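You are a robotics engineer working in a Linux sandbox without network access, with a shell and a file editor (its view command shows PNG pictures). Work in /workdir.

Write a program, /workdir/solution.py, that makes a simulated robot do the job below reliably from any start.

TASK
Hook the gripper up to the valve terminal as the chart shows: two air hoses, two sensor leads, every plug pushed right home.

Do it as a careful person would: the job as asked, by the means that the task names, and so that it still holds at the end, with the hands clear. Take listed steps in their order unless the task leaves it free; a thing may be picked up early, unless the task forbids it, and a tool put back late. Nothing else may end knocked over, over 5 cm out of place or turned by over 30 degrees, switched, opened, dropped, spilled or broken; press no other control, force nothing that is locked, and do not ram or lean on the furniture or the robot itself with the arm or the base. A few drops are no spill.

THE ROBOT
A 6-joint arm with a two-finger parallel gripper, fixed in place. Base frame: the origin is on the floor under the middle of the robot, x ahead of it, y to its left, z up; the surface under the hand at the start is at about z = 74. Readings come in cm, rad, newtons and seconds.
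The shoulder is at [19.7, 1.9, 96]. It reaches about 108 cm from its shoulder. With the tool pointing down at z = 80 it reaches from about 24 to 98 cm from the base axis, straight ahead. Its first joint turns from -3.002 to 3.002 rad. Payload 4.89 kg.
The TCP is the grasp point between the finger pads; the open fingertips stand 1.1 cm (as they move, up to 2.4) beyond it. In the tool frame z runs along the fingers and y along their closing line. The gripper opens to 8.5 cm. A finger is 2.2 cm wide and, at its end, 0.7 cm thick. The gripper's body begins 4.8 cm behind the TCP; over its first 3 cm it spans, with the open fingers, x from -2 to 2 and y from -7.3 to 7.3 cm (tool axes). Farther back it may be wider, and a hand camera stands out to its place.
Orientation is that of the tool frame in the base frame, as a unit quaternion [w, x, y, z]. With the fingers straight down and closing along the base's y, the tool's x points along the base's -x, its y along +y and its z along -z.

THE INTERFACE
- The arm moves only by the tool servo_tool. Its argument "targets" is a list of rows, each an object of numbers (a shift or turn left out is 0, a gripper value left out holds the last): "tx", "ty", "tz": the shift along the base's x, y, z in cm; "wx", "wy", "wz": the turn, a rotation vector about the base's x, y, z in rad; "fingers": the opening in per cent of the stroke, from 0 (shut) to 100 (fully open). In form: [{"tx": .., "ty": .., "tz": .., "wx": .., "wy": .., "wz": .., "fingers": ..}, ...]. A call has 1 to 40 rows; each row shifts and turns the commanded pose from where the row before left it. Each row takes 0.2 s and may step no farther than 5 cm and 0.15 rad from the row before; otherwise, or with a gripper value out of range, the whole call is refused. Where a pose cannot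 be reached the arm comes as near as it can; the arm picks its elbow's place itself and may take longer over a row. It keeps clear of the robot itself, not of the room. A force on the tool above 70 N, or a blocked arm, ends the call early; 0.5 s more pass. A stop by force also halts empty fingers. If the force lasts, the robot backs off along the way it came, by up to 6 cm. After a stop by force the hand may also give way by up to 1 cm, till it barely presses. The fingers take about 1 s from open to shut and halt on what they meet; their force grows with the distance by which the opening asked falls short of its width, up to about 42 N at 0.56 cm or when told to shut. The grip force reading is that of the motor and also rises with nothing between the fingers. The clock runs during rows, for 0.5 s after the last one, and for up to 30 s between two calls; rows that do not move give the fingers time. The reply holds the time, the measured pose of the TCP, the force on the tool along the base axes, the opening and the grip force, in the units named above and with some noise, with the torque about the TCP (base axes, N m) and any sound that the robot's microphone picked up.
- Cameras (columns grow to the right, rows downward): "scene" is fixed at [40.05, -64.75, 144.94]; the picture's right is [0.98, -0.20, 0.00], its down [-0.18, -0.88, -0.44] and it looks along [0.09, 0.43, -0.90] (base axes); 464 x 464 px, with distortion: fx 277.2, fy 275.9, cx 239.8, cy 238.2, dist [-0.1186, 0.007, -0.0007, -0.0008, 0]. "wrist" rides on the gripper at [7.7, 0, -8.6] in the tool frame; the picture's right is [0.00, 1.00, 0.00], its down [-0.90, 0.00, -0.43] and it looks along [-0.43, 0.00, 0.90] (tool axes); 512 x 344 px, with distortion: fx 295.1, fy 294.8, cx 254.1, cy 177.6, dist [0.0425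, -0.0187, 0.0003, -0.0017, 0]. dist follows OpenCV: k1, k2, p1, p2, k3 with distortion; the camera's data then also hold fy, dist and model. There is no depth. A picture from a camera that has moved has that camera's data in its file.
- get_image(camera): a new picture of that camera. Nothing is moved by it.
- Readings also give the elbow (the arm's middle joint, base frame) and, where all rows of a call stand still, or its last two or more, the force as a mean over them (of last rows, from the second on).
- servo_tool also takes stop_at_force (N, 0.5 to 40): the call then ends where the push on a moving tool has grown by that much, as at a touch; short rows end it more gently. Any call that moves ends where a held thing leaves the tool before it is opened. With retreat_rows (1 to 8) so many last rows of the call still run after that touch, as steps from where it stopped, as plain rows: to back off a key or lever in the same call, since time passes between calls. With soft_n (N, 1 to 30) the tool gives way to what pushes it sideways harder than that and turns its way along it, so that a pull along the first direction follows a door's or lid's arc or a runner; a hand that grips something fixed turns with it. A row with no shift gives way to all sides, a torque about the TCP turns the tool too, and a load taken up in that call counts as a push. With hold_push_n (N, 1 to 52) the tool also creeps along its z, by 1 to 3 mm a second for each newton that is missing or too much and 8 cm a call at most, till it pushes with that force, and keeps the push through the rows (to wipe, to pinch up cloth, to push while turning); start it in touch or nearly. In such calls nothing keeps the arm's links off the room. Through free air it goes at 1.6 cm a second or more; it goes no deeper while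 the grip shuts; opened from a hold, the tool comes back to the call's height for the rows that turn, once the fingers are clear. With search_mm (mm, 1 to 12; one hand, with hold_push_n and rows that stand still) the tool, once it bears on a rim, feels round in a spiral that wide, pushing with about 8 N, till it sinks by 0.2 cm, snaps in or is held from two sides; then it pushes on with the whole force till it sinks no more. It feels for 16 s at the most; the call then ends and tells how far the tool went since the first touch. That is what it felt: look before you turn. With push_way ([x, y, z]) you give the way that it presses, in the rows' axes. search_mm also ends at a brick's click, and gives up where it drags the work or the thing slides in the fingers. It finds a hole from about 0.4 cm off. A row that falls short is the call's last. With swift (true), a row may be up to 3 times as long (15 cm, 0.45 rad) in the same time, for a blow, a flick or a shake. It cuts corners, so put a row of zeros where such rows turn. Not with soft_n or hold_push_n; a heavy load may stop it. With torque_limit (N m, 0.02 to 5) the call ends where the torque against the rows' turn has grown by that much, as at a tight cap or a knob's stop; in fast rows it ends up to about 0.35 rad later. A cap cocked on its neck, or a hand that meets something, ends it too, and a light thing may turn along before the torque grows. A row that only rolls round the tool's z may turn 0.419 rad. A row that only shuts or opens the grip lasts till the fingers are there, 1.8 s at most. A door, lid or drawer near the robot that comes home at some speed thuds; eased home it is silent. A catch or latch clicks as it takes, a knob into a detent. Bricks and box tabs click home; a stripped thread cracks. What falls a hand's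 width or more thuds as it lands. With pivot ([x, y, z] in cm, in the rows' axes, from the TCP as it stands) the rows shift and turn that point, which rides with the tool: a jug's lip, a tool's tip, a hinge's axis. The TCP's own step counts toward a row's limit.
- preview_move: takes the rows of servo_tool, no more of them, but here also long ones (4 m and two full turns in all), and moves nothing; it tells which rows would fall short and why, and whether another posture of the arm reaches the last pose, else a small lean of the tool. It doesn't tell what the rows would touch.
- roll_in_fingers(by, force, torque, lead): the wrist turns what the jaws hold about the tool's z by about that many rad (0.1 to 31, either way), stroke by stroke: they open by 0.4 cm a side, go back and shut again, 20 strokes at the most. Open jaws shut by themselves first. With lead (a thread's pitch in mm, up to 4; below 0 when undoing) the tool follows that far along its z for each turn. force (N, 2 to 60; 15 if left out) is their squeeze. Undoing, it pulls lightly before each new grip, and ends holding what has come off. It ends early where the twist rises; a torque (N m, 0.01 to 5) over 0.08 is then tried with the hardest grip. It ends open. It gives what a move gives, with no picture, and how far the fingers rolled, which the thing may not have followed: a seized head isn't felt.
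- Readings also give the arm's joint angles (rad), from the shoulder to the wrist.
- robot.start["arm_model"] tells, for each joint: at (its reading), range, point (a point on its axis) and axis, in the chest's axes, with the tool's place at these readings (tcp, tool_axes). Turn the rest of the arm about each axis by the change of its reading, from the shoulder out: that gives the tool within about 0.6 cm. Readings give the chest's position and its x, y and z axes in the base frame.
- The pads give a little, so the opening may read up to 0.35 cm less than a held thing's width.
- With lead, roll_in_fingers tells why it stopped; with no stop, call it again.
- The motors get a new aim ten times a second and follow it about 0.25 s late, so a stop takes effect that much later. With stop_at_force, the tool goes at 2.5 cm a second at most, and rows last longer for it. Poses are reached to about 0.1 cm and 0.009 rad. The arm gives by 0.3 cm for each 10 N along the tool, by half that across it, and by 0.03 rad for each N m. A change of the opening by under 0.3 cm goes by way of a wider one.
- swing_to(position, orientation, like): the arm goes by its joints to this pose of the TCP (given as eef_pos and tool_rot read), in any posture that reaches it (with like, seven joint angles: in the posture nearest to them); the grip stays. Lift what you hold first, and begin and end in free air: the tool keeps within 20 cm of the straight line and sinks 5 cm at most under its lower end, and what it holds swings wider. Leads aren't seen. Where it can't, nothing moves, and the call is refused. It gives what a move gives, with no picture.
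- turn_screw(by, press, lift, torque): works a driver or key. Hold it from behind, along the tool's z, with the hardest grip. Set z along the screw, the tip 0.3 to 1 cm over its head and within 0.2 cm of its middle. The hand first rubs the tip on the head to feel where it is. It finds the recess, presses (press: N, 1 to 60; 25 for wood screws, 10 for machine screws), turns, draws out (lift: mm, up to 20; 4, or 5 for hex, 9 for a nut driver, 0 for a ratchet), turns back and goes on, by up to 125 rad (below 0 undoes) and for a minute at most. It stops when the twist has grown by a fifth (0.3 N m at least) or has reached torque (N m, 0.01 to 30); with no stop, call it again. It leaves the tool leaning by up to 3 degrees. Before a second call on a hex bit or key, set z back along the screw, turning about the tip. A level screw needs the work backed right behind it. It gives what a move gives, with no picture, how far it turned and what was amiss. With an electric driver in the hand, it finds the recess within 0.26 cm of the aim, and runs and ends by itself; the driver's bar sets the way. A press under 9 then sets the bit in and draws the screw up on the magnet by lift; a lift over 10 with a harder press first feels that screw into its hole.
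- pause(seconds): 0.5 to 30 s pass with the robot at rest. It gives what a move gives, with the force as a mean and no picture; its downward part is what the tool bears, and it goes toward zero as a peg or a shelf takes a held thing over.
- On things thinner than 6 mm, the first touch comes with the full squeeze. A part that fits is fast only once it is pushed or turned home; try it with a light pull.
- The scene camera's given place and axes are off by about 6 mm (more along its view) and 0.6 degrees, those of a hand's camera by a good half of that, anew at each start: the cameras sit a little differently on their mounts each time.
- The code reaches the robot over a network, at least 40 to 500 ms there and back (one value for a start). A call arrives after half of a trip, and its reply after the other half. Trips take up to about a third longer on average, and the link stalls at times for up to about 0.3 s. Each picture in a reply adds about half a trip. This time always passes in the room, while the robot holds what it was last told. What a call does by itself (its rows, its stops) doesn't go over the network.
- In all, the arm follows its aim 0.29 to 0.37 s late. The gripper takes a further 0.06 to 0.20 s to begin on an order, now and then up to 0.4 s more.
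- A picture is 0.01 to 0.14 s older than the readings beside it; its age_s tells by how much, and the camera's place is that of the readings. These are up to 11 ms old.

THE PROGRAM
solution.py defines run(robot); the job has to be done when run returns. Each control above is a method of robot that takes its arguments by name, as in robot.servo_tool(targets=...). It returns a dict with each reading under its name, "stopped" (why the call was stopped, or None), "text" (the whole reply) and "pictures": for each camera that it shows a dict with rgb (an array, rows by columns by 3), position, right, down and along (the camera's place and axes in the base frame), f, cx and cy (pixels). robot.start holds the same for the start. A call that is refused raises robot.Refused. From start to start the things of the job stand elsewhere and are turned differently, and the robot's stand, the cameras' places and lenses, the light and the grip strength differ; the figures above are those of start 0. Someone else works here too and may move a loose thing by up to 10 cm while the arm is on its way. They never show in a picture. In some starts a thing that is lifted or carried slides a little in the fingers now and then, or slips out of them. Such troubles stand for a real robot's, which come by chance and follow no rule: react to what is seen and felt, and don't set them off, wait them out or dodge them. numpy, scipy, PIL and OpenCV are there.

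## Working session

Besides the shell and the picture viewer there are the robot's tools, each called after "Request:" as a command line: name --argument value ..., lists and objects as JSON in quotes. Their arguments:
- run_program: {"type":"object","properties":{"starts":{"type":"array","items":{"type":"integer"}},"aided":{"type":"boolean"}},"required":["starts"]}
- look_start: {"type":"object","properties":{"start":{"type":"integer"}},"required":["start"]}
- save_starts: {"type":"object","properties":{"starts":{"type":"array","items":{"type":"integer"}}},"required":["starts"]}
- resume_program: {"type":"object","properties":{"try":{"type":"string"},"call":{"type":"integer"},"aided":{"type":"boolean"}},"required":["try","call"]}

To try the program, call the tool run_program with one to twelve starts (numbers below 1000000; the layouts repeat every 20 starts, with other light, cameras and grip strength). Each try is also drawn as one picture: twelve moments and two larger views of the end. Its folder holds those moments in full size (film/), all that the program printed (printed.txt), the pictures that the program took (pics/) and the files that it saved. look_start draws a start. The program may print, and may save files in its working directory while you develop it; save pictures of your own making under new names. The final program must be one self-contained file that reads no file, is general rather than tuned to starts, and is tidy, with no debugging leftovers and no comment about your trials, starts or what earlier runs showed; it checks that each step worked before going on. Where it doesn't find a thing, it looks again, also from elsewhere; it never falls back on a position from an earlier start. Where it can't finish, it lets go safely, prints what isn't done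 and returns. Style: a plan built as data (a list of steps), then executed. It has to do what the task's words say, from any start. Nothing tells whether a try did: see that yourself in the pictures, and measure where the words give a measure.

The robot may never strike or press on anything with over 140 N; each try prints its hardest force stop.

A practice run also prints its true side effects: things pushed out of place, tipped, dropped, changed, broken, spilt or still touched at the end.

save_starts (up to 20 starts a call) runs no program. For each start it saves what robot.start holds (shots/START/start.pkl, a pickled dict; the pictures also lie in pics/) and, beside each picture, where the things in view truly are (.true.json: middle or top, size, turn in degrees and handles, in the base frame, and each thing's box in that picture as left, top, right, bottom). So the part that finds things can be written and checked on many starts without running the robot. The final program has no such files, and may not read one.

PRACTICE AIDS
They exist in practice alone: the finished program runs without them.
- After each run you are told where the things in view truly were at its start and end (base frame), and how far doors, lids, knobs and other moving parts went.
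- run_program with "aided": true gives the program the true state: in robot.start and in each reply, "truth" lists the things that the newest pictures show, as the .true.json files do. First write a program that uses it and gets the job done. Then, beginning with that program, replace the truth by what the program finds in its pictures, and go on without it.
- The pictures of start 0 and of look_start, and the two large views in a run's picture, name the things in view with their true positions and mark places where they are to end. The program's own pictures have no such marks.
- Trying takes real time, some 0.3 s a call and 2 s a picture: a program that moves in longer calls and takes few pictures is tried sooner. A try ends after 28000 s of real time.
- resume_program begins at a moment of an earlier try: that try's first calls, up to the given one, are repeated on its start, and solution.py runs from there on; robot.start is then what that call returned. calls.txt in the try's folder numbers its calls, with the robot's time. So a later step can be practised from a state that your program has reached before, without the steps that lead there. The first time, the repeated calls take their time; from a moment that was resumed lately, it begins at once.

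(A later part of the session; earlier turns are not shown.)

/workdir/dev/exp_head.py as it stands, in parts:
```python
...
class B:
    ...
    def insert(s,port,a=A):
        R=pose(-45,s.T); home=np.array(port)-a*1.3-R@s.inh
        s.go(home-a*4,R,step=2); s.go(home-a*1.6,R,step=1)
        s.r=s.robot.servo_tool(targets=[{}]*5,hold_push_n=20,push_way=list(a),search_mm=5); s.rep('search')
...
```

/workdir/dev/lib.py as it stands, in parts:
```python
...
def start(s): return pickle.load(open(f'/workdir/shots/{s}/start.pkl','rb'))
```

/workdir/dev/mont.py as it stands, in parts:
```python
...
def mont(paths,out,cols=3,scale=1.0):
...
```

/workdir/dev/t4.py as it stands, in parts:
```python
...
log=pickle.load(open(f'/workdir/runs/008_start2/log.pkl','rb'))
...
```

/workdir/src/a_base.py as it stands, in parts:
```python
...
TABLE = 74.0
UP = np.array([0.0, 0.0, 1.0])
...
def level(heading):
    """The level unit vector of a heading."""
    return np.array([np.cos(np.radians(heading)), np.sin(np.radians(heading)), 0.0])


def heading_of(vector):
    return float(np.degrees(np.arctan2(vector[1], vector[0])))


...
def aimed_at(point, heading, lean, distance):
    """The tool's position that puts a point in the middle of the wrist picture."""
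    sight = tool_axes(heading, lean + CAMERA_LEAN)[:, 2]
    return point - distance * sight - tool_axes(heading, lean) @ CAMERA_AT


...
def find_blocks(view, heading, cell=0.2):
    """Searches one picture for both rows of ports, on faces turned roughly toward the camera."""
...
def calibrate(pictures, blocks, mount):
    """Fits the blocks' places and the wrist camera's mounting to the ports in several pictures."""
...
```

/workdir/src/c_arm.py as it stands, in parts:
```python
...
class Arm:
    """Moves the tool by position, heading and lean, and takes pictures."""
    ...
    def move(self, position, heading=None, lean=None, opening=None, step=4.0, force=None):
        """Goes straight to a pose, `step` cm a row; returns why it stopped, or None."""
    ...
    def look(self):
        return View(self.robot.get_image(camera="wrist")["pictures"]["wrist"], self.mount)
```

View /workdir/v/a.png

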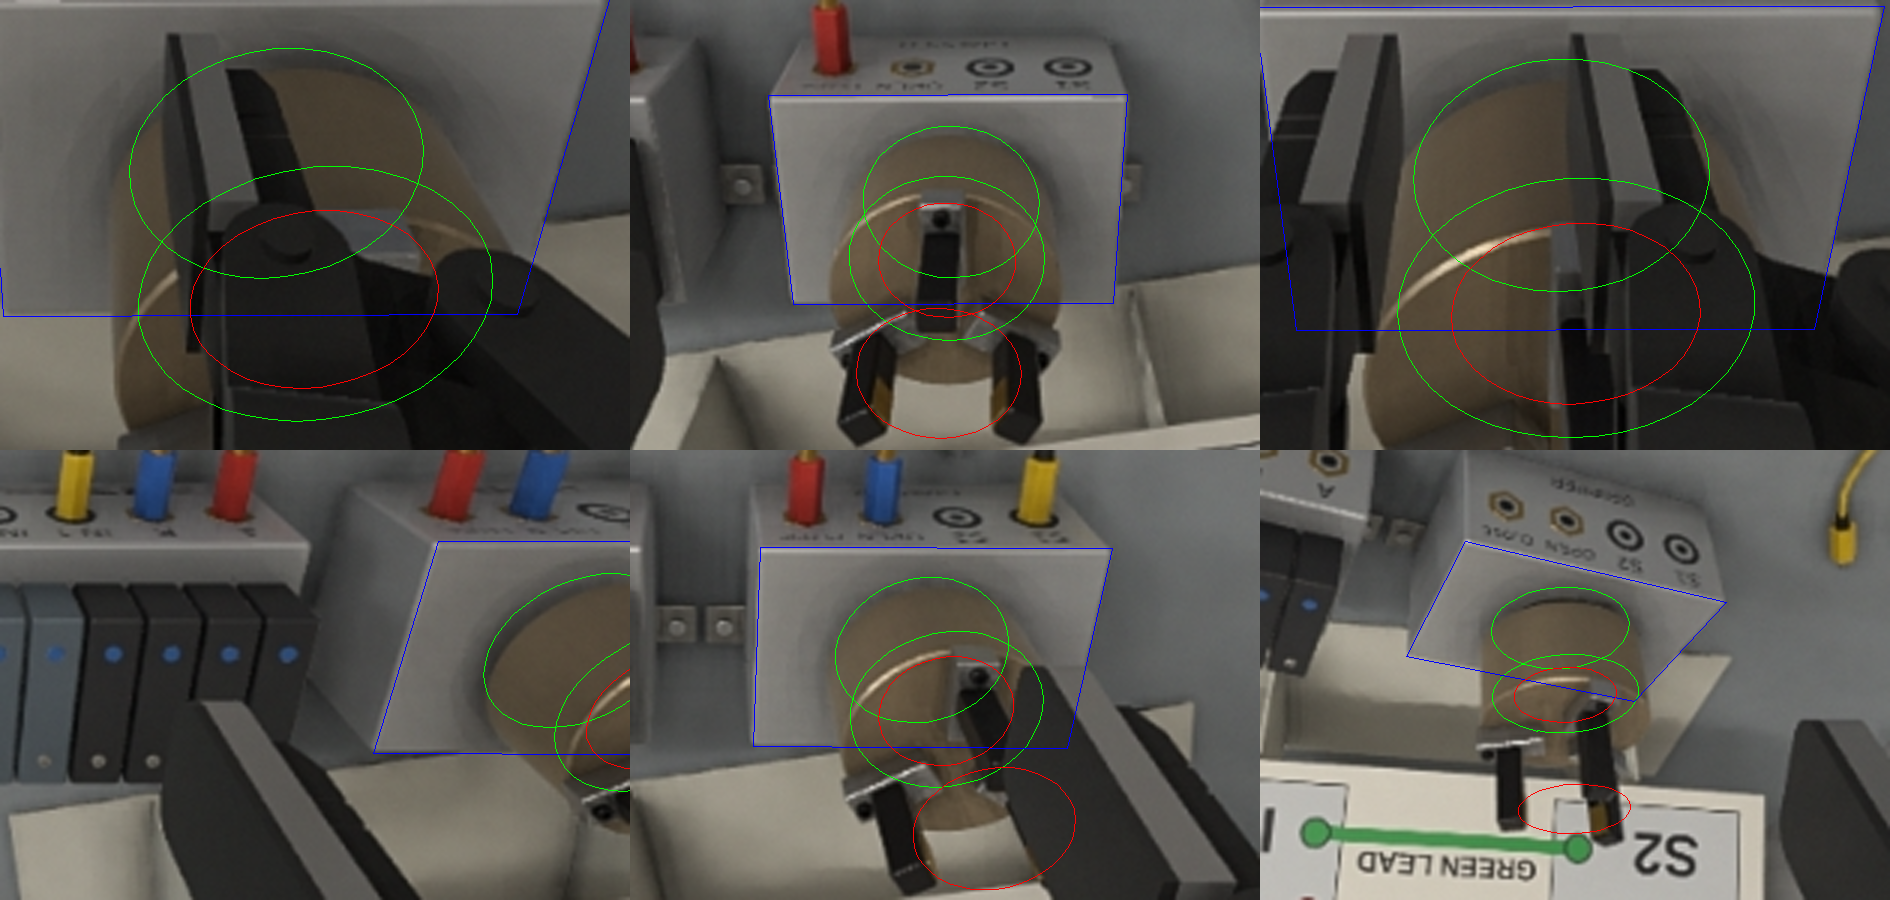

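```bash
cd /workdir && ls . src dev runs && cat src/a_base.py
```

```text
.:
dev
pics
runs
shots
solution.py
src
start0
v

dev:
aided1.py
exp_head.py
lib.py
m1.py
m2.py
mont.py
survey_run.py
t1.py
t2.py
t3.py
t4.py

runs:
002_start14
003_start0
004_start0
005_start0
006_start0
007_start0
007_start1
007_start2
007_start3
007_start4
007_start5
007_start6
007_start7
007_start8
007_start9
008_start0
008_start2
008_start7

src:
a_base.py
c_arm.py
import cv2
import numpy as np
from scipy import ndimage
from scipy.optimize import least_squares
from scipy.spatial.transform import Rotation

# Lengths are in cm, angles in degrees unless a name says otherwise.
TABLE = 74.0
UP = np.array([0.0, 0.0, 1.0])

# The port faces, each read from left to right.
BLOCKS = {
    "gripper": (("S1", "sensor"), ("S2", "sensor"), ("OPEN", "air"), ("CLOSE", "air")),
    "terminal": (("A", "air"), ("B", "air"), ("IN 1", "sensor"), ("IN 2", "sensor")),
}
PORT_PITCH = 3.6
PORT_HEIGHT = 4.5

STROKE = 8.5
CAMERA_AT = np.array([7.7, 0.0, -8.6])
CAMERA_LEAN = 25.4


class Trouble(Exception):
    """A step did not work out."""


# ---------------------------------------------------------------- geometry

def level(heading):
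    """The level unit vector of a heading."""
    return np.array([np.cos(np.radians(heading)), np.sin(np.radians(heading)), 0.0])


def heading_of(vector):
    return float(np.degrees(np.arctan2(vector[1], vector[0])))


def wrap(angle):
    return (angle + 180.0) % 360.0 - 180.0


def unit(vector):
    return vector / np.linalg.norm(vector)


def tool_axes(heading, lean):
    """Fingers down and leaning toward the heading, the camera behind them."""
    ahead, c, s = level(heading), np.cos(np.radians(lean)), np.sin(np.radians(lean))
    return np.column_stack([-c * ahead - s * UP, level(heading + 90), s * ahead - c * UP])


def aimed_at(point, heading, lean, distance):
    """The tool's position that puts a point in the middle of the wrist picture."""
    sight = tool_axes(heading, lean + CAMERA_LEAN)[:, 2]
    return point - distance * sight - tool_axes(heading, lean) @ CAMERA_AT


def peak(score):
    """Row and column of a map's maximum, to a fraction of a cell."""
    index = np.unravel_index(np.argmax(score), score.shape)
    place = np.array(index, float)
    for axis, line in enumerate((score[:, index[1]], score[index[0]])):
        i = index[axis]
        if 0 < i < len(line) - 1:
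            bend = line[i - 1] - 2 * line[i] + line[i + 1]
            place[axis] += 0.5 * (line[i - 1] - line[i + 1]) / min(bend, -1e-9)
    return place


class View:
    """A picture with its camera; `mount` corrects the camera's given place and axes."""

    def __init__(self, picture, mount=np.zeros(6)):
        self.picture = picture
        self.rgb = picture["rgb"]
        given = np.array([picture["right"], picture["down"], picture["along"]], float)
        self.position = np.asarray(picture["position"], float) + mount[:3] @ given
        self.axes = Rotation.from_rotvec(mount[3:]).as_matrix() @ given
        self.focal = np.array([picture["f"], picture.get("fy", picture["f"])])
        self.middle = np.array([picture["cx"], picture["cy"]])
        self.dist = np.asarray(picture.get("dist", np.zeros(5)), float)

    def project(self, points):
        """Pixels of points; far outside the picture for those that it cannot show."""
        local = (np.asarray(points) - self.position) @ self.axes.T
        depth = np.maximum(local[..., 2], 1e-3)
        x, y = local[..., 0] / depth, local[..., 1] / depth
        r2 = x * x + y * y
        k1, k2, p1, p2, k3 = self.dist
        radial = 1 + r2 * (k1 + r2 * (k2 + r2 * k3))
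        bent = np.stack([x * radial + 2 * p1 * x * y + p2 * (r2 + 2 * x * x),
                         y * radial + p1 * (r2 + 2 * y * y) + 2 * p2 * x * y], -1)
        return np.where((r2 < 2.2)[..., None], bent * self.focal + self.middle, -1e3)

    def rays(self, pixels):
        matrix = np.array([[self.focal[0], 0, self.middle[0]], [0, self.focal[1], self.middle[1]], [0, 0, 1]])
        flat = cv2.undistortPoints(np.asarray(pixels, float).reshape(-1, 1, 2), matrix, self.dist)[:, 0]
        rays = np.column_stack([flat, np.ones(len(flat))]) @ self.axes
        return rays / np.linalg.norm(rays, axis=1, keepdims=True)

    def on_level(self, pixels, height):
        """Where the pixels' rays meet a level plane."""
        rays = self.rays(pixels)
        return self.position + rays * ((height - self.position[2]) / np.minimum(rays[:, 2], -1e-3))[:, None]

    def sample(self, image, points, outside=0.0):
        """An image's values at a two-dimensional array of points."""
        pixels = self.project(points).astype(np.float32)
        return cv2.remap(image, pixels[..., 0], pixels[..., 1], cv2.INTER_LINEAR,
                         borderMode=cv2.BORDER_CONSTANT, borderValue=(outside,) * 4)


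# ------------------------------------------------------------------- ports

class Block:
    """A row of four ports; `heading` points into the face."""

    def __init__(self, name, middle, heading):
        self.name, self.middle, self.heading = name, np.asarray(middle, float), float(heading)
        self.inward, self.left = level(heading), level(heading + 90)
        self.kinds = dict(BLOCKS[name])
        self.ports = {port: self.middle + self.left * PORT_PITCH * (1.5 - i)
                      for i, (port, _) in enumerate(BLOCKS[name])}


def port_pattern(kind, across, up):
    """1 where a port is dark in blue light (its hole and its ring or hexagon), else 0."""
    radius = np.hypot(across, up)
    if kind == "sensor":
        return ((radius < 0.35) | ((radius > 0.78) & (radius < 1.15))).astype(np.float32)
    hexagon = np.maximum(np.abs(across), 0.5 * np.abs(across) + 0.866 * np.abs(up))
    return ((radius < 0.45) | ((hexagon > 0.68) & (hexagon < 1.0))).astype(np.float32)


def find_blocks(view, heading, cell=0.2):
    """Searches one picture for both rows of ports, on faces turned roughly toward the camera."""
    ahead, left = level(heading), level(heading + 90)
    along, across = np.meshgrid(np.arange(12, 80, cell), np.arange(-48, 48, cell), indexing="ij")
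    grid = view.position * [1, 1, 0] + along[..., None] * ahead + across[..., None] * left
    light = np.log(view.rgb.astype(np.float32) + 8)
    darkness, warmth = -light[..., 2], light[..., 0] - light[..., 2]
    spots = [(0.0, 0.0, 4.0)]
    for radius, weight in ((0.58, -0.5), (0.92, 0.5), (1.4, -0.5)):
        spots += [(radius * np.cos(a), radius * np.sin(a), weight) for a in np.arange(8) * np.pi / 4]
    weights = np.array([w for _, _, w in spots])
    weights = unit(weights - weights.mean())
    heights = sorted({round(up, 3) for _, up, _ in spots})
    layers = {h: view.sample(darkness, grid + UP * (TABLE + PORT_HEIGHT + h), np.nan) for h in heights}
    brass = sum(view.sample(warmth, grid + UP * (TABLE + PORT_HEIGHT + h)) for h in (-0.9, 0.9)) / 2

    def shifted(image, turn, by):
        way = level(turn + 90) * by / cell
        matrix = np.float32([[1, 0, way[1]], [0, 1, way[0]]])
        return cv2.warpAffine(image, matrix, image.shape[::-1], flags=cv2.INTER_LINEAR | cv2.WARP_INVERSE_MAP)

    best = {}
    for turn in range(-48, 49, 3):
        samples = np.array([shifted(layers[round(up, 3)], turn, side) for side, up, _ in spots])
        samples -= samples.mean(0)
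        match = np.nan_to_num(np.tensordot(weights, samples, 1) / np.sqrt((samples ** 2).sum(0) + 0.05))
        match = cv2.dilate(match.astype(np.float32), np.ones((2, 2)))
        offsets = PORT_PITCH * (1.5 - np.arange(4))
        row = np.array([shifted(match, turn, by) for by in offsets])
        tint = np.array([shifted(brass, turn, by) for by in offsets])
        score = 0.5 * row.mean(0) + 0.5 * row.min(0)
        for name, ports in BLOCKS.items():
            air = np.array([kind == "air" for _, kind in ports])
            typed = np.where(tint[air].min(0) > tint[~air].max(0) + 0.1, score, 0)
            index = np.unravel_index(np.argmax(typed), typed.shape)
            if typed[index] > best.get(name, (0.4,))[0]:
                best[name] = (typed[index], Block(name, grid[index] + UP * (TABLE + PORT_HEIGHT), heading + turn))
    return {name: block for name, (_, block) in best.items()}, {n: float(s) for n, (s, _) in best.items()}


def sight_port(view, block, port, reach, cell=0.04):
    """The pixel of a port's middle if it shows plainly within `reach` of its supposed place."""
    def square(half):
        steps = np.arange(-round(half / cell), round(half / cell) + 1) * cell
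        return np.meshgrid(steps, steps)

    middle, kind = block.ports[port], block.kinds[port]
    across, up = square(1.4 + reach)
    patch = view.sample(view.rgb[..., 2].astype(np.float32),
                        middle + across[..., None] * block.left + up[..., None] * UP, np.nan)
    if np.isnan(patch).any():
        return None
    blur = 0.9 * np.linalg.norm(middle - view.position) / view.focal[0] / cell
    pattern = cv2.GaussianBlur(port_pattern(kind, *square(1.4)), (0, 0), blur)
    score = cv2.matchTemplate(-patch, pattern, cv2.TM_CCOEFF_NORMED)
    if score.max() < 0.8:
        return None
    rise, shift = (peak(score) - (len(score) - 1) / 2) * cell
    return view.project(middle + shift * block.left + rise * UP)


def calibrate(pictures, blocks, mount):
    """Fits the blocks' places and the wrist camera's mounting to the ports in several pictures."""
    names = list(blocks)

    def unpack(x):
        return {name: Block(name, [*x[7 + 3 * i:9 + 3 * i], x[6]], x[9 + 3 * i]) for i, name in enumerate(names)}

    def misfit(x, sightings):
        fitted, views = unpack(x), [View(picture, x[:6]) for picture in pictures]
        errors = [views[i].project(fitted[name].ports[port]) - pixel for i, name, port, pixel in sightings]
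        priors = [x[:3] / 0.4, x[3:6] / 0.008, [(x[6] - TABLE - PORT_HEIGHT) / 0.05]]
        return np.concatenate([np.ravel(errors) / 0.25, *priors])

    x = np.concatenate([mount, [TABLE + PORT_HEIGHT], *[[*b.middle[:2], b.heading] for b in blocks.values()]])
    for reach in (1.2, 0.5):
        sightings = []
        for i, picture in enumerate(pictures):
            view = View(picture, x[:6])
            for name, block in unpack(x).items():
                seen = {port: sight_port(view, block, port, reach) for port in block.ports}
                sightings += [(i, name, port, pixel) for port, pixel in seen.items() if pixel is not None]
        if any(sum(s[1] == name for s in sightings) < 3 for name in names):
            raise Trouble("the ports do not show plainly")
        fit = least_squares(misfit, x, args=(sightings,), loss="soft_l1", x_scale="jac")
        x = fit.x
    return unpack(x), x[:6], len(sightings), np.sqrt(np.mean(fit.fun[:-7] ** 2)) * 0.25
```

```bash
cd /workdir && cat src/c_arm.py dev/aided1.py dev/lib.py dev/mont.py
```

```text
# --------------------------------------------------------------------- arm

class Arm:
    """Moves the tool by position, heading and lean, and takes pictures."""

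    def __init__(self, robot):
        self.robot = robot
        self.mount = np.zeros(6)
        self.take(robot.start)
        self.aim = (self.position, self.axes)

    def take(self, reading):
        w, x, y, z = reading["tool_rot"]
        self.reading = reading
        self.position = np.array(reading["eef_pos"], float)
        self.axes = Rotation.from_quat([x, y, z, w]).as_matrix()
        self.opening = reading["grip_width"]
        return reading

    def servo(self, rows, **options):
        reading = self.take(self.robot.servo_tool(targets=rows, **options))
        if reading["stopped"] or "hold_push_n" in options:
            self.aim = (self.position, self.axes)
        return reading

    def unwound(self, heading, position):
        """The heading's turn that the last joint can take at a position."""
        from_base = position[:2] - [6.0, 0.0]
        neutral = heading_of(from_base) - np.degrees(np.arcsin(min(1.0, 13.8 / np.linalg.norm(from_base))))
        return neutral + wrap(heading - neutral)

    def attitude(self):
        """Heading and lean of the pose last aimed at."""
        position, axes = self.aim
        heading = self.unwound(heading_of(axes[:, 1]) - 90, position)
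        return heading, float(np.degrees(np.arctan2(axes[:, 2] @ level(heading), -axes[2, 2])))

    def move(self, position, heading=None, lean=None, opening=None, step=4.0, force=None):
        """Goes straight to a pose, `step` cm a row; returns why it stopped, or None."""
        here, axes = self.aim
        turn, tilt = self.attitude()
        heading = turn if heading is None else self.unwound(heading, position)
        lean = tilt if lean is None else lean
        count = int(max(np.linalg.norm(position - here) / step, np.hypot(heading - turn, lean - tilt) / 7)) + 1
        rows = []
        for part in np.arange(1, count + 1) / count:
            goal = tool_axes(turn + part * (heading - turn), tilt + part * (lean - tilt))
            values = [*(position - here) / count, *Rotation.from_matrix(goal @ axes.T).as_rotvec()]
            rows.append(dict(zip(("tx", "ty", "tz", "wx", "wy", "wz"), map(float, values))))
            axes = goal
        if opening is not None:
            rows[0]["fingers"] = float(np.clip(opening / STROKE * 100, 0, 100))
        options = {"stop_at_force": force} if force else {}
        self.aim = (np.array(position, float), axes)
        for first in range(0, count, 38):
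            rest = [{}] if first + 38 >= count else []
            stopped = self.servo(rows[first:first + 38] + rest, **options)["stopped"]
            if stopped:
                return stopped
        return None

    def shift(self, by, **options):
        return self.move(self.aim[0] + by, **options)

    def grip(self, opening):
        return self.servo([{"fingers": float(opening / STROKE * 100)}])

    def look(self):
        return View(self.robot.get_image(camera="wrist")["pictures"]["wrist"], self.mount)

import time,pickle
STD=('t','eef_pos','tool_rot','force','mean force','wrist_torque','grip_width','grip_force','joint angles','elbow','chest position','chest axes',"joints allow a turn about the tool's z of")
LEAN=5
def run(robot):
    arm=Arm(robot)
    def extra(): return [l for l in arm.reading['text'].split('\n') if l.split(':')[0] not in STD]
    tr=[np.array(t['centre']) for t in robot.start['truth'] if 'plug' in t['name']]
    az=heading_of(np.mean(tr,0))
    arm.move(level(az)*45+UP*108,az,25,8.5)
    v=arm.look(); b,s=find_blocks(v,az)
    pics=[v.picture]
    g,t=b['gripper'],b['terminal']
    mid=(g.middle+t.middle)/2; h=heading_of(g.middle-t.middle)-90
    for p,hh,lean,d in [(mid,h,25,30),(g.middle,h-30,30,21),(g.middle+UP*0,h+10,5,22),(t.middle,h-10,5,22),(t.middle,h+30,30,21)]:
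        arm.move(aimed_at(p,hh,lean,d),hh,lean); pics.append(arm.look().picture)
    b,m,n,e=calibrate(pics,b,np.zeros(6)); arm.mount=m
    g,t=b['gripper'],b['terminal']
    O=(g.middle+t.middle)/2*[1,1,0]+UP*TABLE; h=heading_of(g.middle-t.middle)-90
    F=np.column_stack([level(h),level(h+90),UP])
    W=lambda a,l,z: O+F@np.array([a,l,z]); loc=lambda p:(np.array(p)-O)@F
    log={'mount':m,'O':O,'h':h,'blocks':{k:(x.middle,x.heading) for k,x in b.items()},'shots':[]}
    def look(tag):
        r=robot.get_image(camera='wrist'); log['shots'].append(dict(tag=tag,pic=r['pictures']['wrist'],truth=r.get('truth',[]),pos=arm.position,axes=arm.axes,opening=arm.opening))
        return r.get('truth',[])
    def plugs(truth,c):
        out=[]
        for t in truth:
            if t['name']==c+' plug':
                lead=[x for x in truth if x['name'].startswith(c) and 'plug' not in x['name']]
                p=np.array(t['centre']); hd=t['yaw']+90
                if lead:
                    cs=np.array(lead[0]['corners']); k=cs[np.argmin(abs(np.linalg.norm(cs-p,axis=1)-2.7))]
                    if abs(np.linalg.norm(k-p)-2.7)<.6 and (p-k)@level(hd)<0: hd+=180
                out.append((p,hd,t['tilt']))
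        return out
    def show(tag,ps): print('  ',tag,' | '.join(f"{loc(p).round(1)} h{wrap(hd-h):.0f} t{tl}" for p,hd,tl in ps))
    done=[]
    for c,port,side in [('red','CLOSE',1),('red','A',-1),('blue','B',-1),('blue','OPEN',1),('yellow','IN 1',-1),('yellow','S1',1),('green','S2',1),('green','IN 2',-1)]:
        first=not any(d[0]==c for d in done)
        for l0 in ([-side*22,0] if first else [side*12,side*28]):
            arm.move(W(-8,l0,34),h,0,8.5); ps=plugs(look(f'top {c} {port}'),c)
            ps=[p for p in ps if all(np.linalg.norm(p[0]-d[1])>2 for d in done)]
            if len(ps)==(2 if first else 1): break
        show(f'{c} {port}',ps)
        if not ps: break
        p,hd,_=max(ps,key=lambda x:side*loc(x[0])[1]); q=loc(p)
        for da,dl in [(-1,-5),(-1,5),(5,0)]:
            arm.move(W(min(q[0]+da-2,3),q[1]+dl,21),h,0); look(f'near {c} {port}')
        R=tool_axes(hd,LEAN); tcp=p-level(hd)*.45-R[:,2]*1.75
        tcp[2]=max(TABLE+2.38*np.cos(np.radians(LEAN))+1.1*np.sin(np.radians(LEAN))-.02,tcp[2]-.1)
        arm.move(tcp+UP*14,hd,LEAN,2.8); arm.move(tcp+UP*1.5); st=arm.move(tcp,step=.5,force=10); arm.grip(0)
        held=(p-arm.position)@arm.axes; w0=arm.opening; f0=arm.reading['force']; look(f'held {c} {port}')
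        arm.shift(UP*7,step=2)
        blk=g if port in g.ports else t; P=blk.ports[port]; R=tool_axes(blk.heading,LEAN)
        home=P-blk.inward*1.3-R@held; here=loc(arm.aim[0]); hl=loc(home)
        st2=arm.move(W(-11,here[1],10.5),h,step=2) or arm.move(W(-11,hl[1],10.5),step=2) or arm.move(home-blk.inward*4.5,blk.heading,step=2) or arm.move(home-blk.inward*1.9,step=1)
        ps=plugs(look(f'pre {c} {port}'),c); k=min(ps,key=lambda x:np.linalg.norm(x[0]-arm.position))
        print('   grip',w0,f0,st,st2,'now',arm.opening,'held',held.round(2),((k[0]-arm.position)@arm.axes).round(2),k[2],'err',((arm.position-arm.aim[0])@F).round(2))
        if arm.opening<1: break
        t0=arm.reading['t']; arm.servo([{}]*3,hold_push_n=20,push_way=list(blk.inward),search_mm=5)
        print('   search',round(arm.reading['t']-t0,1),((arm.position-home)@F).round(2),(arm.reading['force']@F).round(1),extra()); look(f'in {c} {port}')
        arm.shift(-blk.inward*.4,step=.1,force=4); arm.take(robot.pause(seconds=.5)); print('   pull',((arm.position-home)@F).round(2),(arm.reading['mean force']@F).round(1),extra())
        arm.grip(2.4); arm.shift(UP*12-blk.inward*1.5)
        ps=plugs(look(f'after {c} {port}'),c); show('after',ps)
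        done.append((c,P-blk.inward*1.3))
    arm.move(W(-10,0,34),h,0,8.5); look('end')
    pickle.dump(log,open('log.pkl','wb'))
import numpy as np, cv2, pickle, json
from scipy.spatial.transform import Rotation as Rot
def K(p): return np.array([[p['f'],0,p['cx']],[0,p.get('fy',p['f']),p['cy']],[0,0,1.]])
def RC(p): return np.array([p['right'],p['down'],p['along']],float)
def proj(p,X):
    X=np.atleast_2d(np.array(X,float)); c=(X-np.array(p['position']))@RC(p).T
    return cv2.projectPoints(c,np.zeros(3),np.zeros(3),K(p),np.array(p['dist'],float))[0][:,0]
def ray(p,uv):
    uv=np.atleast_2d(np.array(uv,float)); n=cv2.undistortPoints(uv[:,None],K(p),np.array(p['dist'],float))[:,0]
    d=np.c_[n,np.ones(len(n))]@RC(p); return d/np.linalg.norm(d,axis=1)[:,None]
def onz(p,uv,z):
    d=ray(p,uv); o=np.array(p['position']); return o+d*((z-o[2])/d[:,2])[:,None]
def tri(ps,uvs):
    A=np.zeros((3,3));b=np.zeros(3)
    for p,uv in zip(ps,uvs):
        d=ray(p,uv)[0]; M=np.eye(3)-np.outer(d,d); A+=M; b+=M@np.array(p['position'])
    X=np.linalg.solve(A,b); return X,[np.round(proj(p,X)[0]-uv,1) for p,uv in zip(ps,uvs)]
def loadpic(path):
    p=json.load(open(path.replace('.png','.json'))); p['rgb']=cv2.imread(path)[...,::-1].copy()
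    for k in ['position','right','down','along','dist']: p[k]=np.array(p[k],float)
    return p
def start(s): return pickle.load(open(f'/workdir/shots/{s}/start.pkl','rb'))
import sys,cv2,numpy as np
def mont(paths,out,cols=3,scale=1.0):
    ims=[]
    for p in paths:
        im=cv2.imread(p) if isinstance(p,str) else p
        if scale!=1: im=cv2.resize(im,None,fx=scale,fy=scale,interpolation=cv2.INTER_CUBIC if scale>1 else cv2.INTER_AREA)
        if isinstance(p,str): cv2.putText(im,p.split('/')[-1][:12],(3,14),0,.5,(255,255,255),1)
        ims.append(im)
    h=max(i.shape[0] for i in ims);w=max(i.shape[1] for i in ims)
    rows=(len(ims)+cols-1)//cols
    o=np.zeros((rows*h,cols*w,3),np.uint8)
    for k,i in enumerate(ims): o[k//cols*h:k//cols*h+i.shape[0],k%cols*w:k%cols*w+i.shape[1]]=i
    cv2.imwrite(out,o)
if __name__=='__main__': mont(sys.argv[4:],sys.argv[1],int(sys.argv[2]),float(sys.argv[3]))
```

```bash
cd /workdir && ls runs/008_start2 runs/008_start2/film | head -40; cat dev/t4.py; cat > dev/t5.py <<'E'
import sys; sys.path.insert(0,'dev')
import pickle,cv2,numpy as np
from mont import mont
L=pickle.load(open('runs/008_start2/log.pkl','rb'))
print([s['tag'] for s in L['shots']])
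ims=[s['pic']['rgb'][...,::-1].copy() for s in L['shots'] if s['tag'] in('top red CLOSE','pre blue OPEN','in blue OPEN','pre green S2','in green S2','end','held green S2','pre red A')]
mont(ims,'v/a.png',3,1.0)
E
python dev/t5.py
```

```text
runs/008_start2:
calls.txt
film
film.png
log.pkl
pics
printed.txt
solution.py

runs/008_start2/film:
00_0s.png
01_17s.png
02_44s.png
03_61s.png
04_79s.png
05_96s.png
06_122s.png
07_158s.png
08_187s.png
09_223s.png
10_279s.png
11_325s.png
import sys,pickle,glob; sys.path.insert(0,'/workdir/src'); sys.path.insert(0,'/workdir/dev')
from a_base import *
from mont import mont
from lib import loadpic
log=pickle.load(open(f'/workdir/runs/008_start2/log.pkl','rb'))
F=np.column_stack([level(log['h']),level(log['h']+90),UP]); O=log['O']
P=[x['pic'] for x in log['shots'] if x['tag'] in('end','top blue OPEN','top green S2','top red CLOSE','after red CLOSE','after blue OPEN')]+[loadpic(sorted(glob.glob('/workdir/runs/008_start2/pics/*wrist.png'))[1])]
outs=[]
for p in P[-6:]:
    v=View(p,log['mount']); S=3; c=v.project(O+F@[4,10.3,12]); x0,y0=int(np.clip(c[0]-105,0,512-210)),int(np.clip(c[1]-75,0,344-150))
    im=cv2.resize(p['rgb'][y0:y0+150,x0:x0+210,::-1],None,fx=S,fy=S,interpolation=cv2.INTER_CUBIC).copy()
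    def line(pts,col):
        q=(v.project(O+np.array(pts)@F.T)-[x0,y0]+.5)*S-.5; cv2.polylines(im,[np.int32(q)],False,col,1)
    th=np.linspace(0,6.29,40)
    for z in (7.8,12.3): line(np.c_[5.5+4*np.cos(th),10.3+4*np.sin(th),0*th+z],(0,255,0))
    line([[0,2.6,7.8],[0,18,7.8],[11,18,7.8],[11,2.6,7.8],[0,2.6,7.8]],(255,0,0))
    for z in (12.3,19):
        line(np.c_[5.5+2.8*np.cos(th),10.3+2.8*np.sin(th),0*th+z],(0,0,255))
    print(((v.position-O)@F).round(1))
    outs.append(im)
mont(outs,'/workdir/v/a.png',3)
['top red CLOSE', 'near red CLOSE', 'near red CLOSE', 'near red CLOSE', 'held red CLOSE', 'pre red CLOSE', 'in red CLOSE', 'after red CLOSE', 'top red A', 'near red A', 'near red A', 'near red A', 'held red A', 'pre red A', 'in red A', 'after red A', 'top blue B', 'near blue B', 'near blue B', 'near blue B', 'held blue B', 'pre blue B', 'in blue B', 'after blue B', 'top blue OPEN', 'near blue OPEN', 'near blue OPEN', 'near blue OPEN', 'held blue OPEN', 'pre blue OPEN', 'in blue OPEN', 'after blue OPEN', 'top yellow IN 1', 'near yellow IN 1', 'near yellow IN 1', 'near yellow IN 1', 'held yellow IN 1', 'pre yellow IN 1', 'in yellow IN 1', 'after yellow IN 1', 'top yellow S1', 'near yellow S1', 'near yellow S1', 'near yellow S1', 'held yellow S1', 'pre yellow S1', 'in yellow S1', 'after yellow S1', 'top green S2', 'near green S2', 'near green S2', 'near green S2', 'held green S2', 'pre green S2', 'in green S2', 'after green S2', 'top green IN 2', 'top green IN 2', 'near green IN 2', 'near green IN 2', 'near green IN 2', 'held green IN 2', 'pre green IN 2', 'in green IN 2', 'after green IN 2', 'end']
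```

View /workdir/v/a.png

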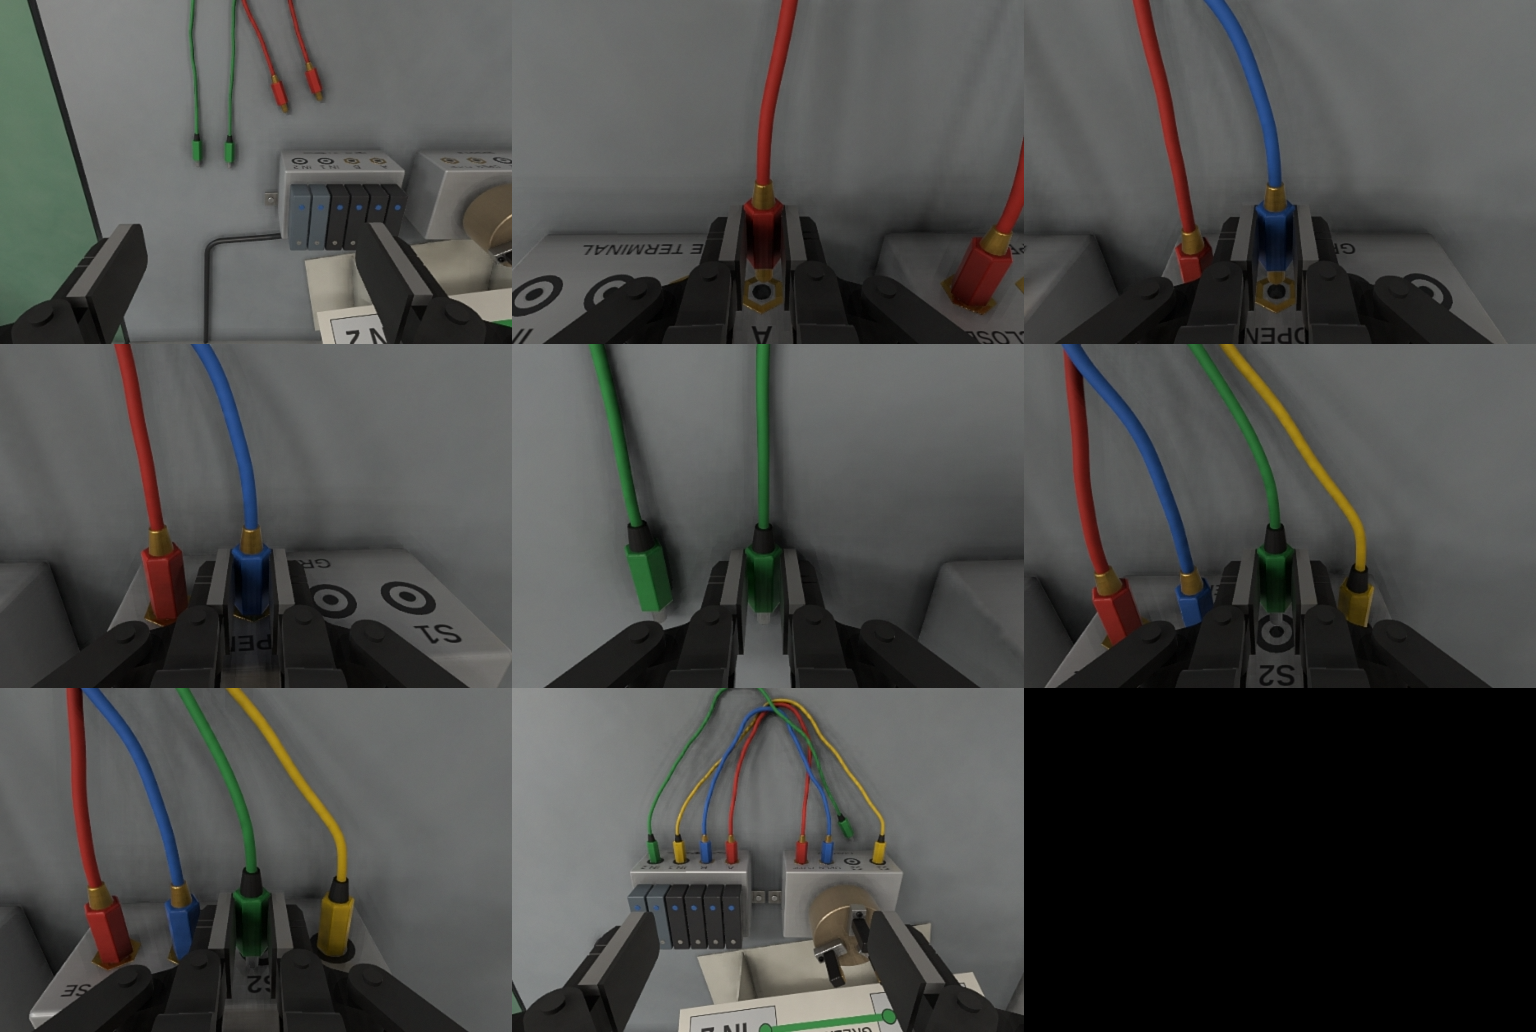

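```bash
cd /workdir && cat > dev/probe1.py <<'E'

def run(robot):
    arm=Arm(robot)
    tr=[np.array(t['centre']) for t in robot.start['truth'] if 'plug' in t['name']]
    az=heading_of(np.mean(tr,0))
    print([(j['range']) for j in robot.start['arm_model']['joints']] if 'joints' in robot.start['arm_model'] else robot.start['arm_model'])
    arm.move(level(az)*45+UP*108,az,25,8.5)
    v=arm.look(); b,s=find_blocks(v,az)
    pics=[v.picture]
    g,t=b['gripper'],b['terminal']
    mid=(g.middle+t.middle)/2; h=heading_of(g.middle-t.middle)-90
    for p,hh,lean,d in [(mid,h,25,30),(g.middle,h-30,30,21),(g.middle+UP*0,h+10,5,22),(t.middle,h-10,5,22),(t.middle,h+30,30,21)]:
        arm.move(aimed_at(p,hh,lean,d),hh,lean); pics.append(arm.look().picture)
    b,m,n,e=calibrate(pics,b,np.zeros(6)); arm.mount=m
    g,t=b['gripper'],b['terminal']
    O=(g.middle+t.middle)/2*[1,1,0]+UP*TABLE; h=heading_of(g.middle-t.middle)-90
    F=np.column_stack([level(h),level(h+90),UP])
    W=lambda a,l,z: O+F@np.array([a,l,z]); loc=lambda p:(np.array(p)-O)@F
    arm.move(W(-7,12,20),h,5,1.5)
    for l,lean in [(12.1,0),(12.1,5),(12.1,10),(12.1,15),(10.3,5),(8.5,5),(8.5,10),(4.9,5),(4.9,0),(-8.5,5),(-8.5,0),(15.7,5)]:
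        arm.move(W(-7,l,6.35),h,lean); arm.move(W(-4.5,l,6.35))
        st=arm.move(W(0,l,6.35),step=.1,force=3) 
        r=arm.reading; f=np.array(r['force'])@F; tq=np.array(r['wrist_torque'])@F
        print(l,lean,loc(arm.position).round(2),'finger would be',round(-1.1*np.cos(np.radians(lean))-2.38*np.sin(np.radians(lean)),2),f.round(1),tq.round(2),'lever',round(100*tq[1]/f[0],1),st)
        arm.move(W(-7,l,6.35))
    arm.move(W(-10,0,30))
E
cat src/a_base.py src/c_arm.py dev/probe1.py > solution.py
```

```text
(no output)
```

Request:
run_program --starts '[2]' --aided true

```text
start 2: the program ran to its end; ended at 131 s after 62 calls; force stops 0; side effects: none; picture: runs/009_start2/film.png
truly, at the start (base frame, cm): yellow sensor lead middle [69.2, -1.6, 74.3]; yellow plug middle [79.8, -6.9, 74.6], turned -97.0 degrees; yellow plug middle [79.2, -11.6, 74.6], turned -97.0 degrees; blue air hose middle [53.1, -1.6, 74.2]; blue plug middle [63.9, -6.9, 74.7], turned -127.0 degrees; blue plug middle [61.0, -10.7, 74.7], turned -127.0 degrees; red air hose middle [31.2, -31.7, 74.5]; red plug middle [43.0, -34.2, 74.7], turned -112.0 degrees; red plug middle [40.9, -38.6, 74.7], turned -114.0 degrees; green sensor lead middle [30.8, -41.2, 74.3]; green plug middle [41.8, -49.9, 74.6], turned -138.0 degrees; green plug middle [38.1, -53.1, 74.6], turned -138.0 degrees
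truly, at the end (base frame, cm): yellow sensor lead middle [69.2, -1.6, 74.3]; yellow plug middle [79.8, -6.9, 74.6], turned -97.0 degrees; yellow plug middle [79.2, -11.6, 74.6], turned -97.0 degrees; blue air hose middle [53.1, -1.6, 74.2]; blue plug middle [63.9, -6.9, 74.7], turned -127.0 degrees; blue plug middle [61.0, -10.7, 74.7], turned -127.0 degrees; red air hose middle [31.2, -31.7, 74.5]; red plug middle [43.0, -34.2, 74.7], turned -112.0 degrees; red plug middle [40.9, -38.6, 74.7], turned -114.0 degrees; green sensor lead middle [30.8, -41.2, 74.3]; green plug middle [41.8, -49.9, 74.6], turned -138.0 degrees; green plug middle [38.1, -53.1, 74.6], turned -138.0 degrees; hook-up chart middle [85.4, -43.6, 92.8], turned -124.0 degrees
 lies on the row's line, as far along as the tool got
12.1 10 [-1.77 12.04  6.29] finger would be -1.5 [-0.5 -0.5 -0.2] [0.01 0.01 0.  ] lever -1.4 stopped in row 30: the force on the tool changed by as much as was asked; the commanded pose now lies on the row's line, as far along as the tool got
12.1 15 [-1.7  12.14  6.41] finger would be -1.68 [-0.6  0.2 -0.4] [ 0.03  0.01 -0.02] lever -2.2 stopped in row 31: the force on the tool changed by as much as was asked; the commanded pose now lies on the row's line, as far along as the tool got
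10.3 5 [-3.51 10.31  6.28] finger would be -1.3 [-1.5  0.8 -0.1] [-0.04 -0.07 -0.03] lever 4.8 stopped in row 13: the force on the tool changed by as much as was asked; the commanded pose now lies on the row's line, as far along as the tool got
8.5 5 [-3.59  8.53  6.36] finger would be -1.3 [-0.5  1.1  0.5] [-0.02 -0.06  0.05] lever 12.9 stopped in row 12: the force on the tool changed by as much as was asked; the commanded pose now lies on the row's line, as far along as the tool got
8.5 10 [-1.84  8.45  6.32] finger would be -1.5 [-1.1 -0.4  1.1] [-0.01 -0.05  0.01] lever 4.4 stopped in row 29: the force on the tool changed by as much as was asked; the commanded pose now lies on the row's line, as far along as the tool got
4.9 5 [-1.32  4.95  6.41] finger would be -1.3 [-0.4 -0.  -0.6] [ 0.02 -0.01 -0.01] lever 1.7 stopped in row 35: the force on the tool changed by as much as was asked; the commanded pose now lies on the row's line, as far along as the tool got
4.9 0 [-1.21  4.92  6.36] finger would be -1.1 [ 0.2 -0.2 -0.1] [-0.02  0.01 -0.01] lever 3.3 stopped in row 35: the force on the tool changed by as much as was asked; the commanded pose now lies on the row's line, as far along as the tool got
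-8.5 5 [-1.31 -8.6   6.3 ] finger would be -1.3 [-1.  -0.6 -0.5] [0.03 0.01 0.04] lever -1.4 stopped in row 35: the force on the tool changed by as much as was asked; the commanded pose now lies on the row's line, as far along as the tool got
-8.5 0 [-1.1  -8.42  6.41] finger would be -1.1 [0.2 0.4 0.1] [ 0.04 -0.01 -0.02] lever -3.3 stopped in row 38: the force on the tool changed by as much as was asked; the commanded pose now lies on the row's line, as far along as the tool got
15.7 5 [-1.31 15.66  6.33] finger would be -1.3 [-0.4 -0.3  0. ] [ 0.01 -0.01 -0.02] lever 1.7 stopped in row 35: the force on the tool changed by as much as was asked; the commanded pose now lies on the row's line, as far along as the tool got
```

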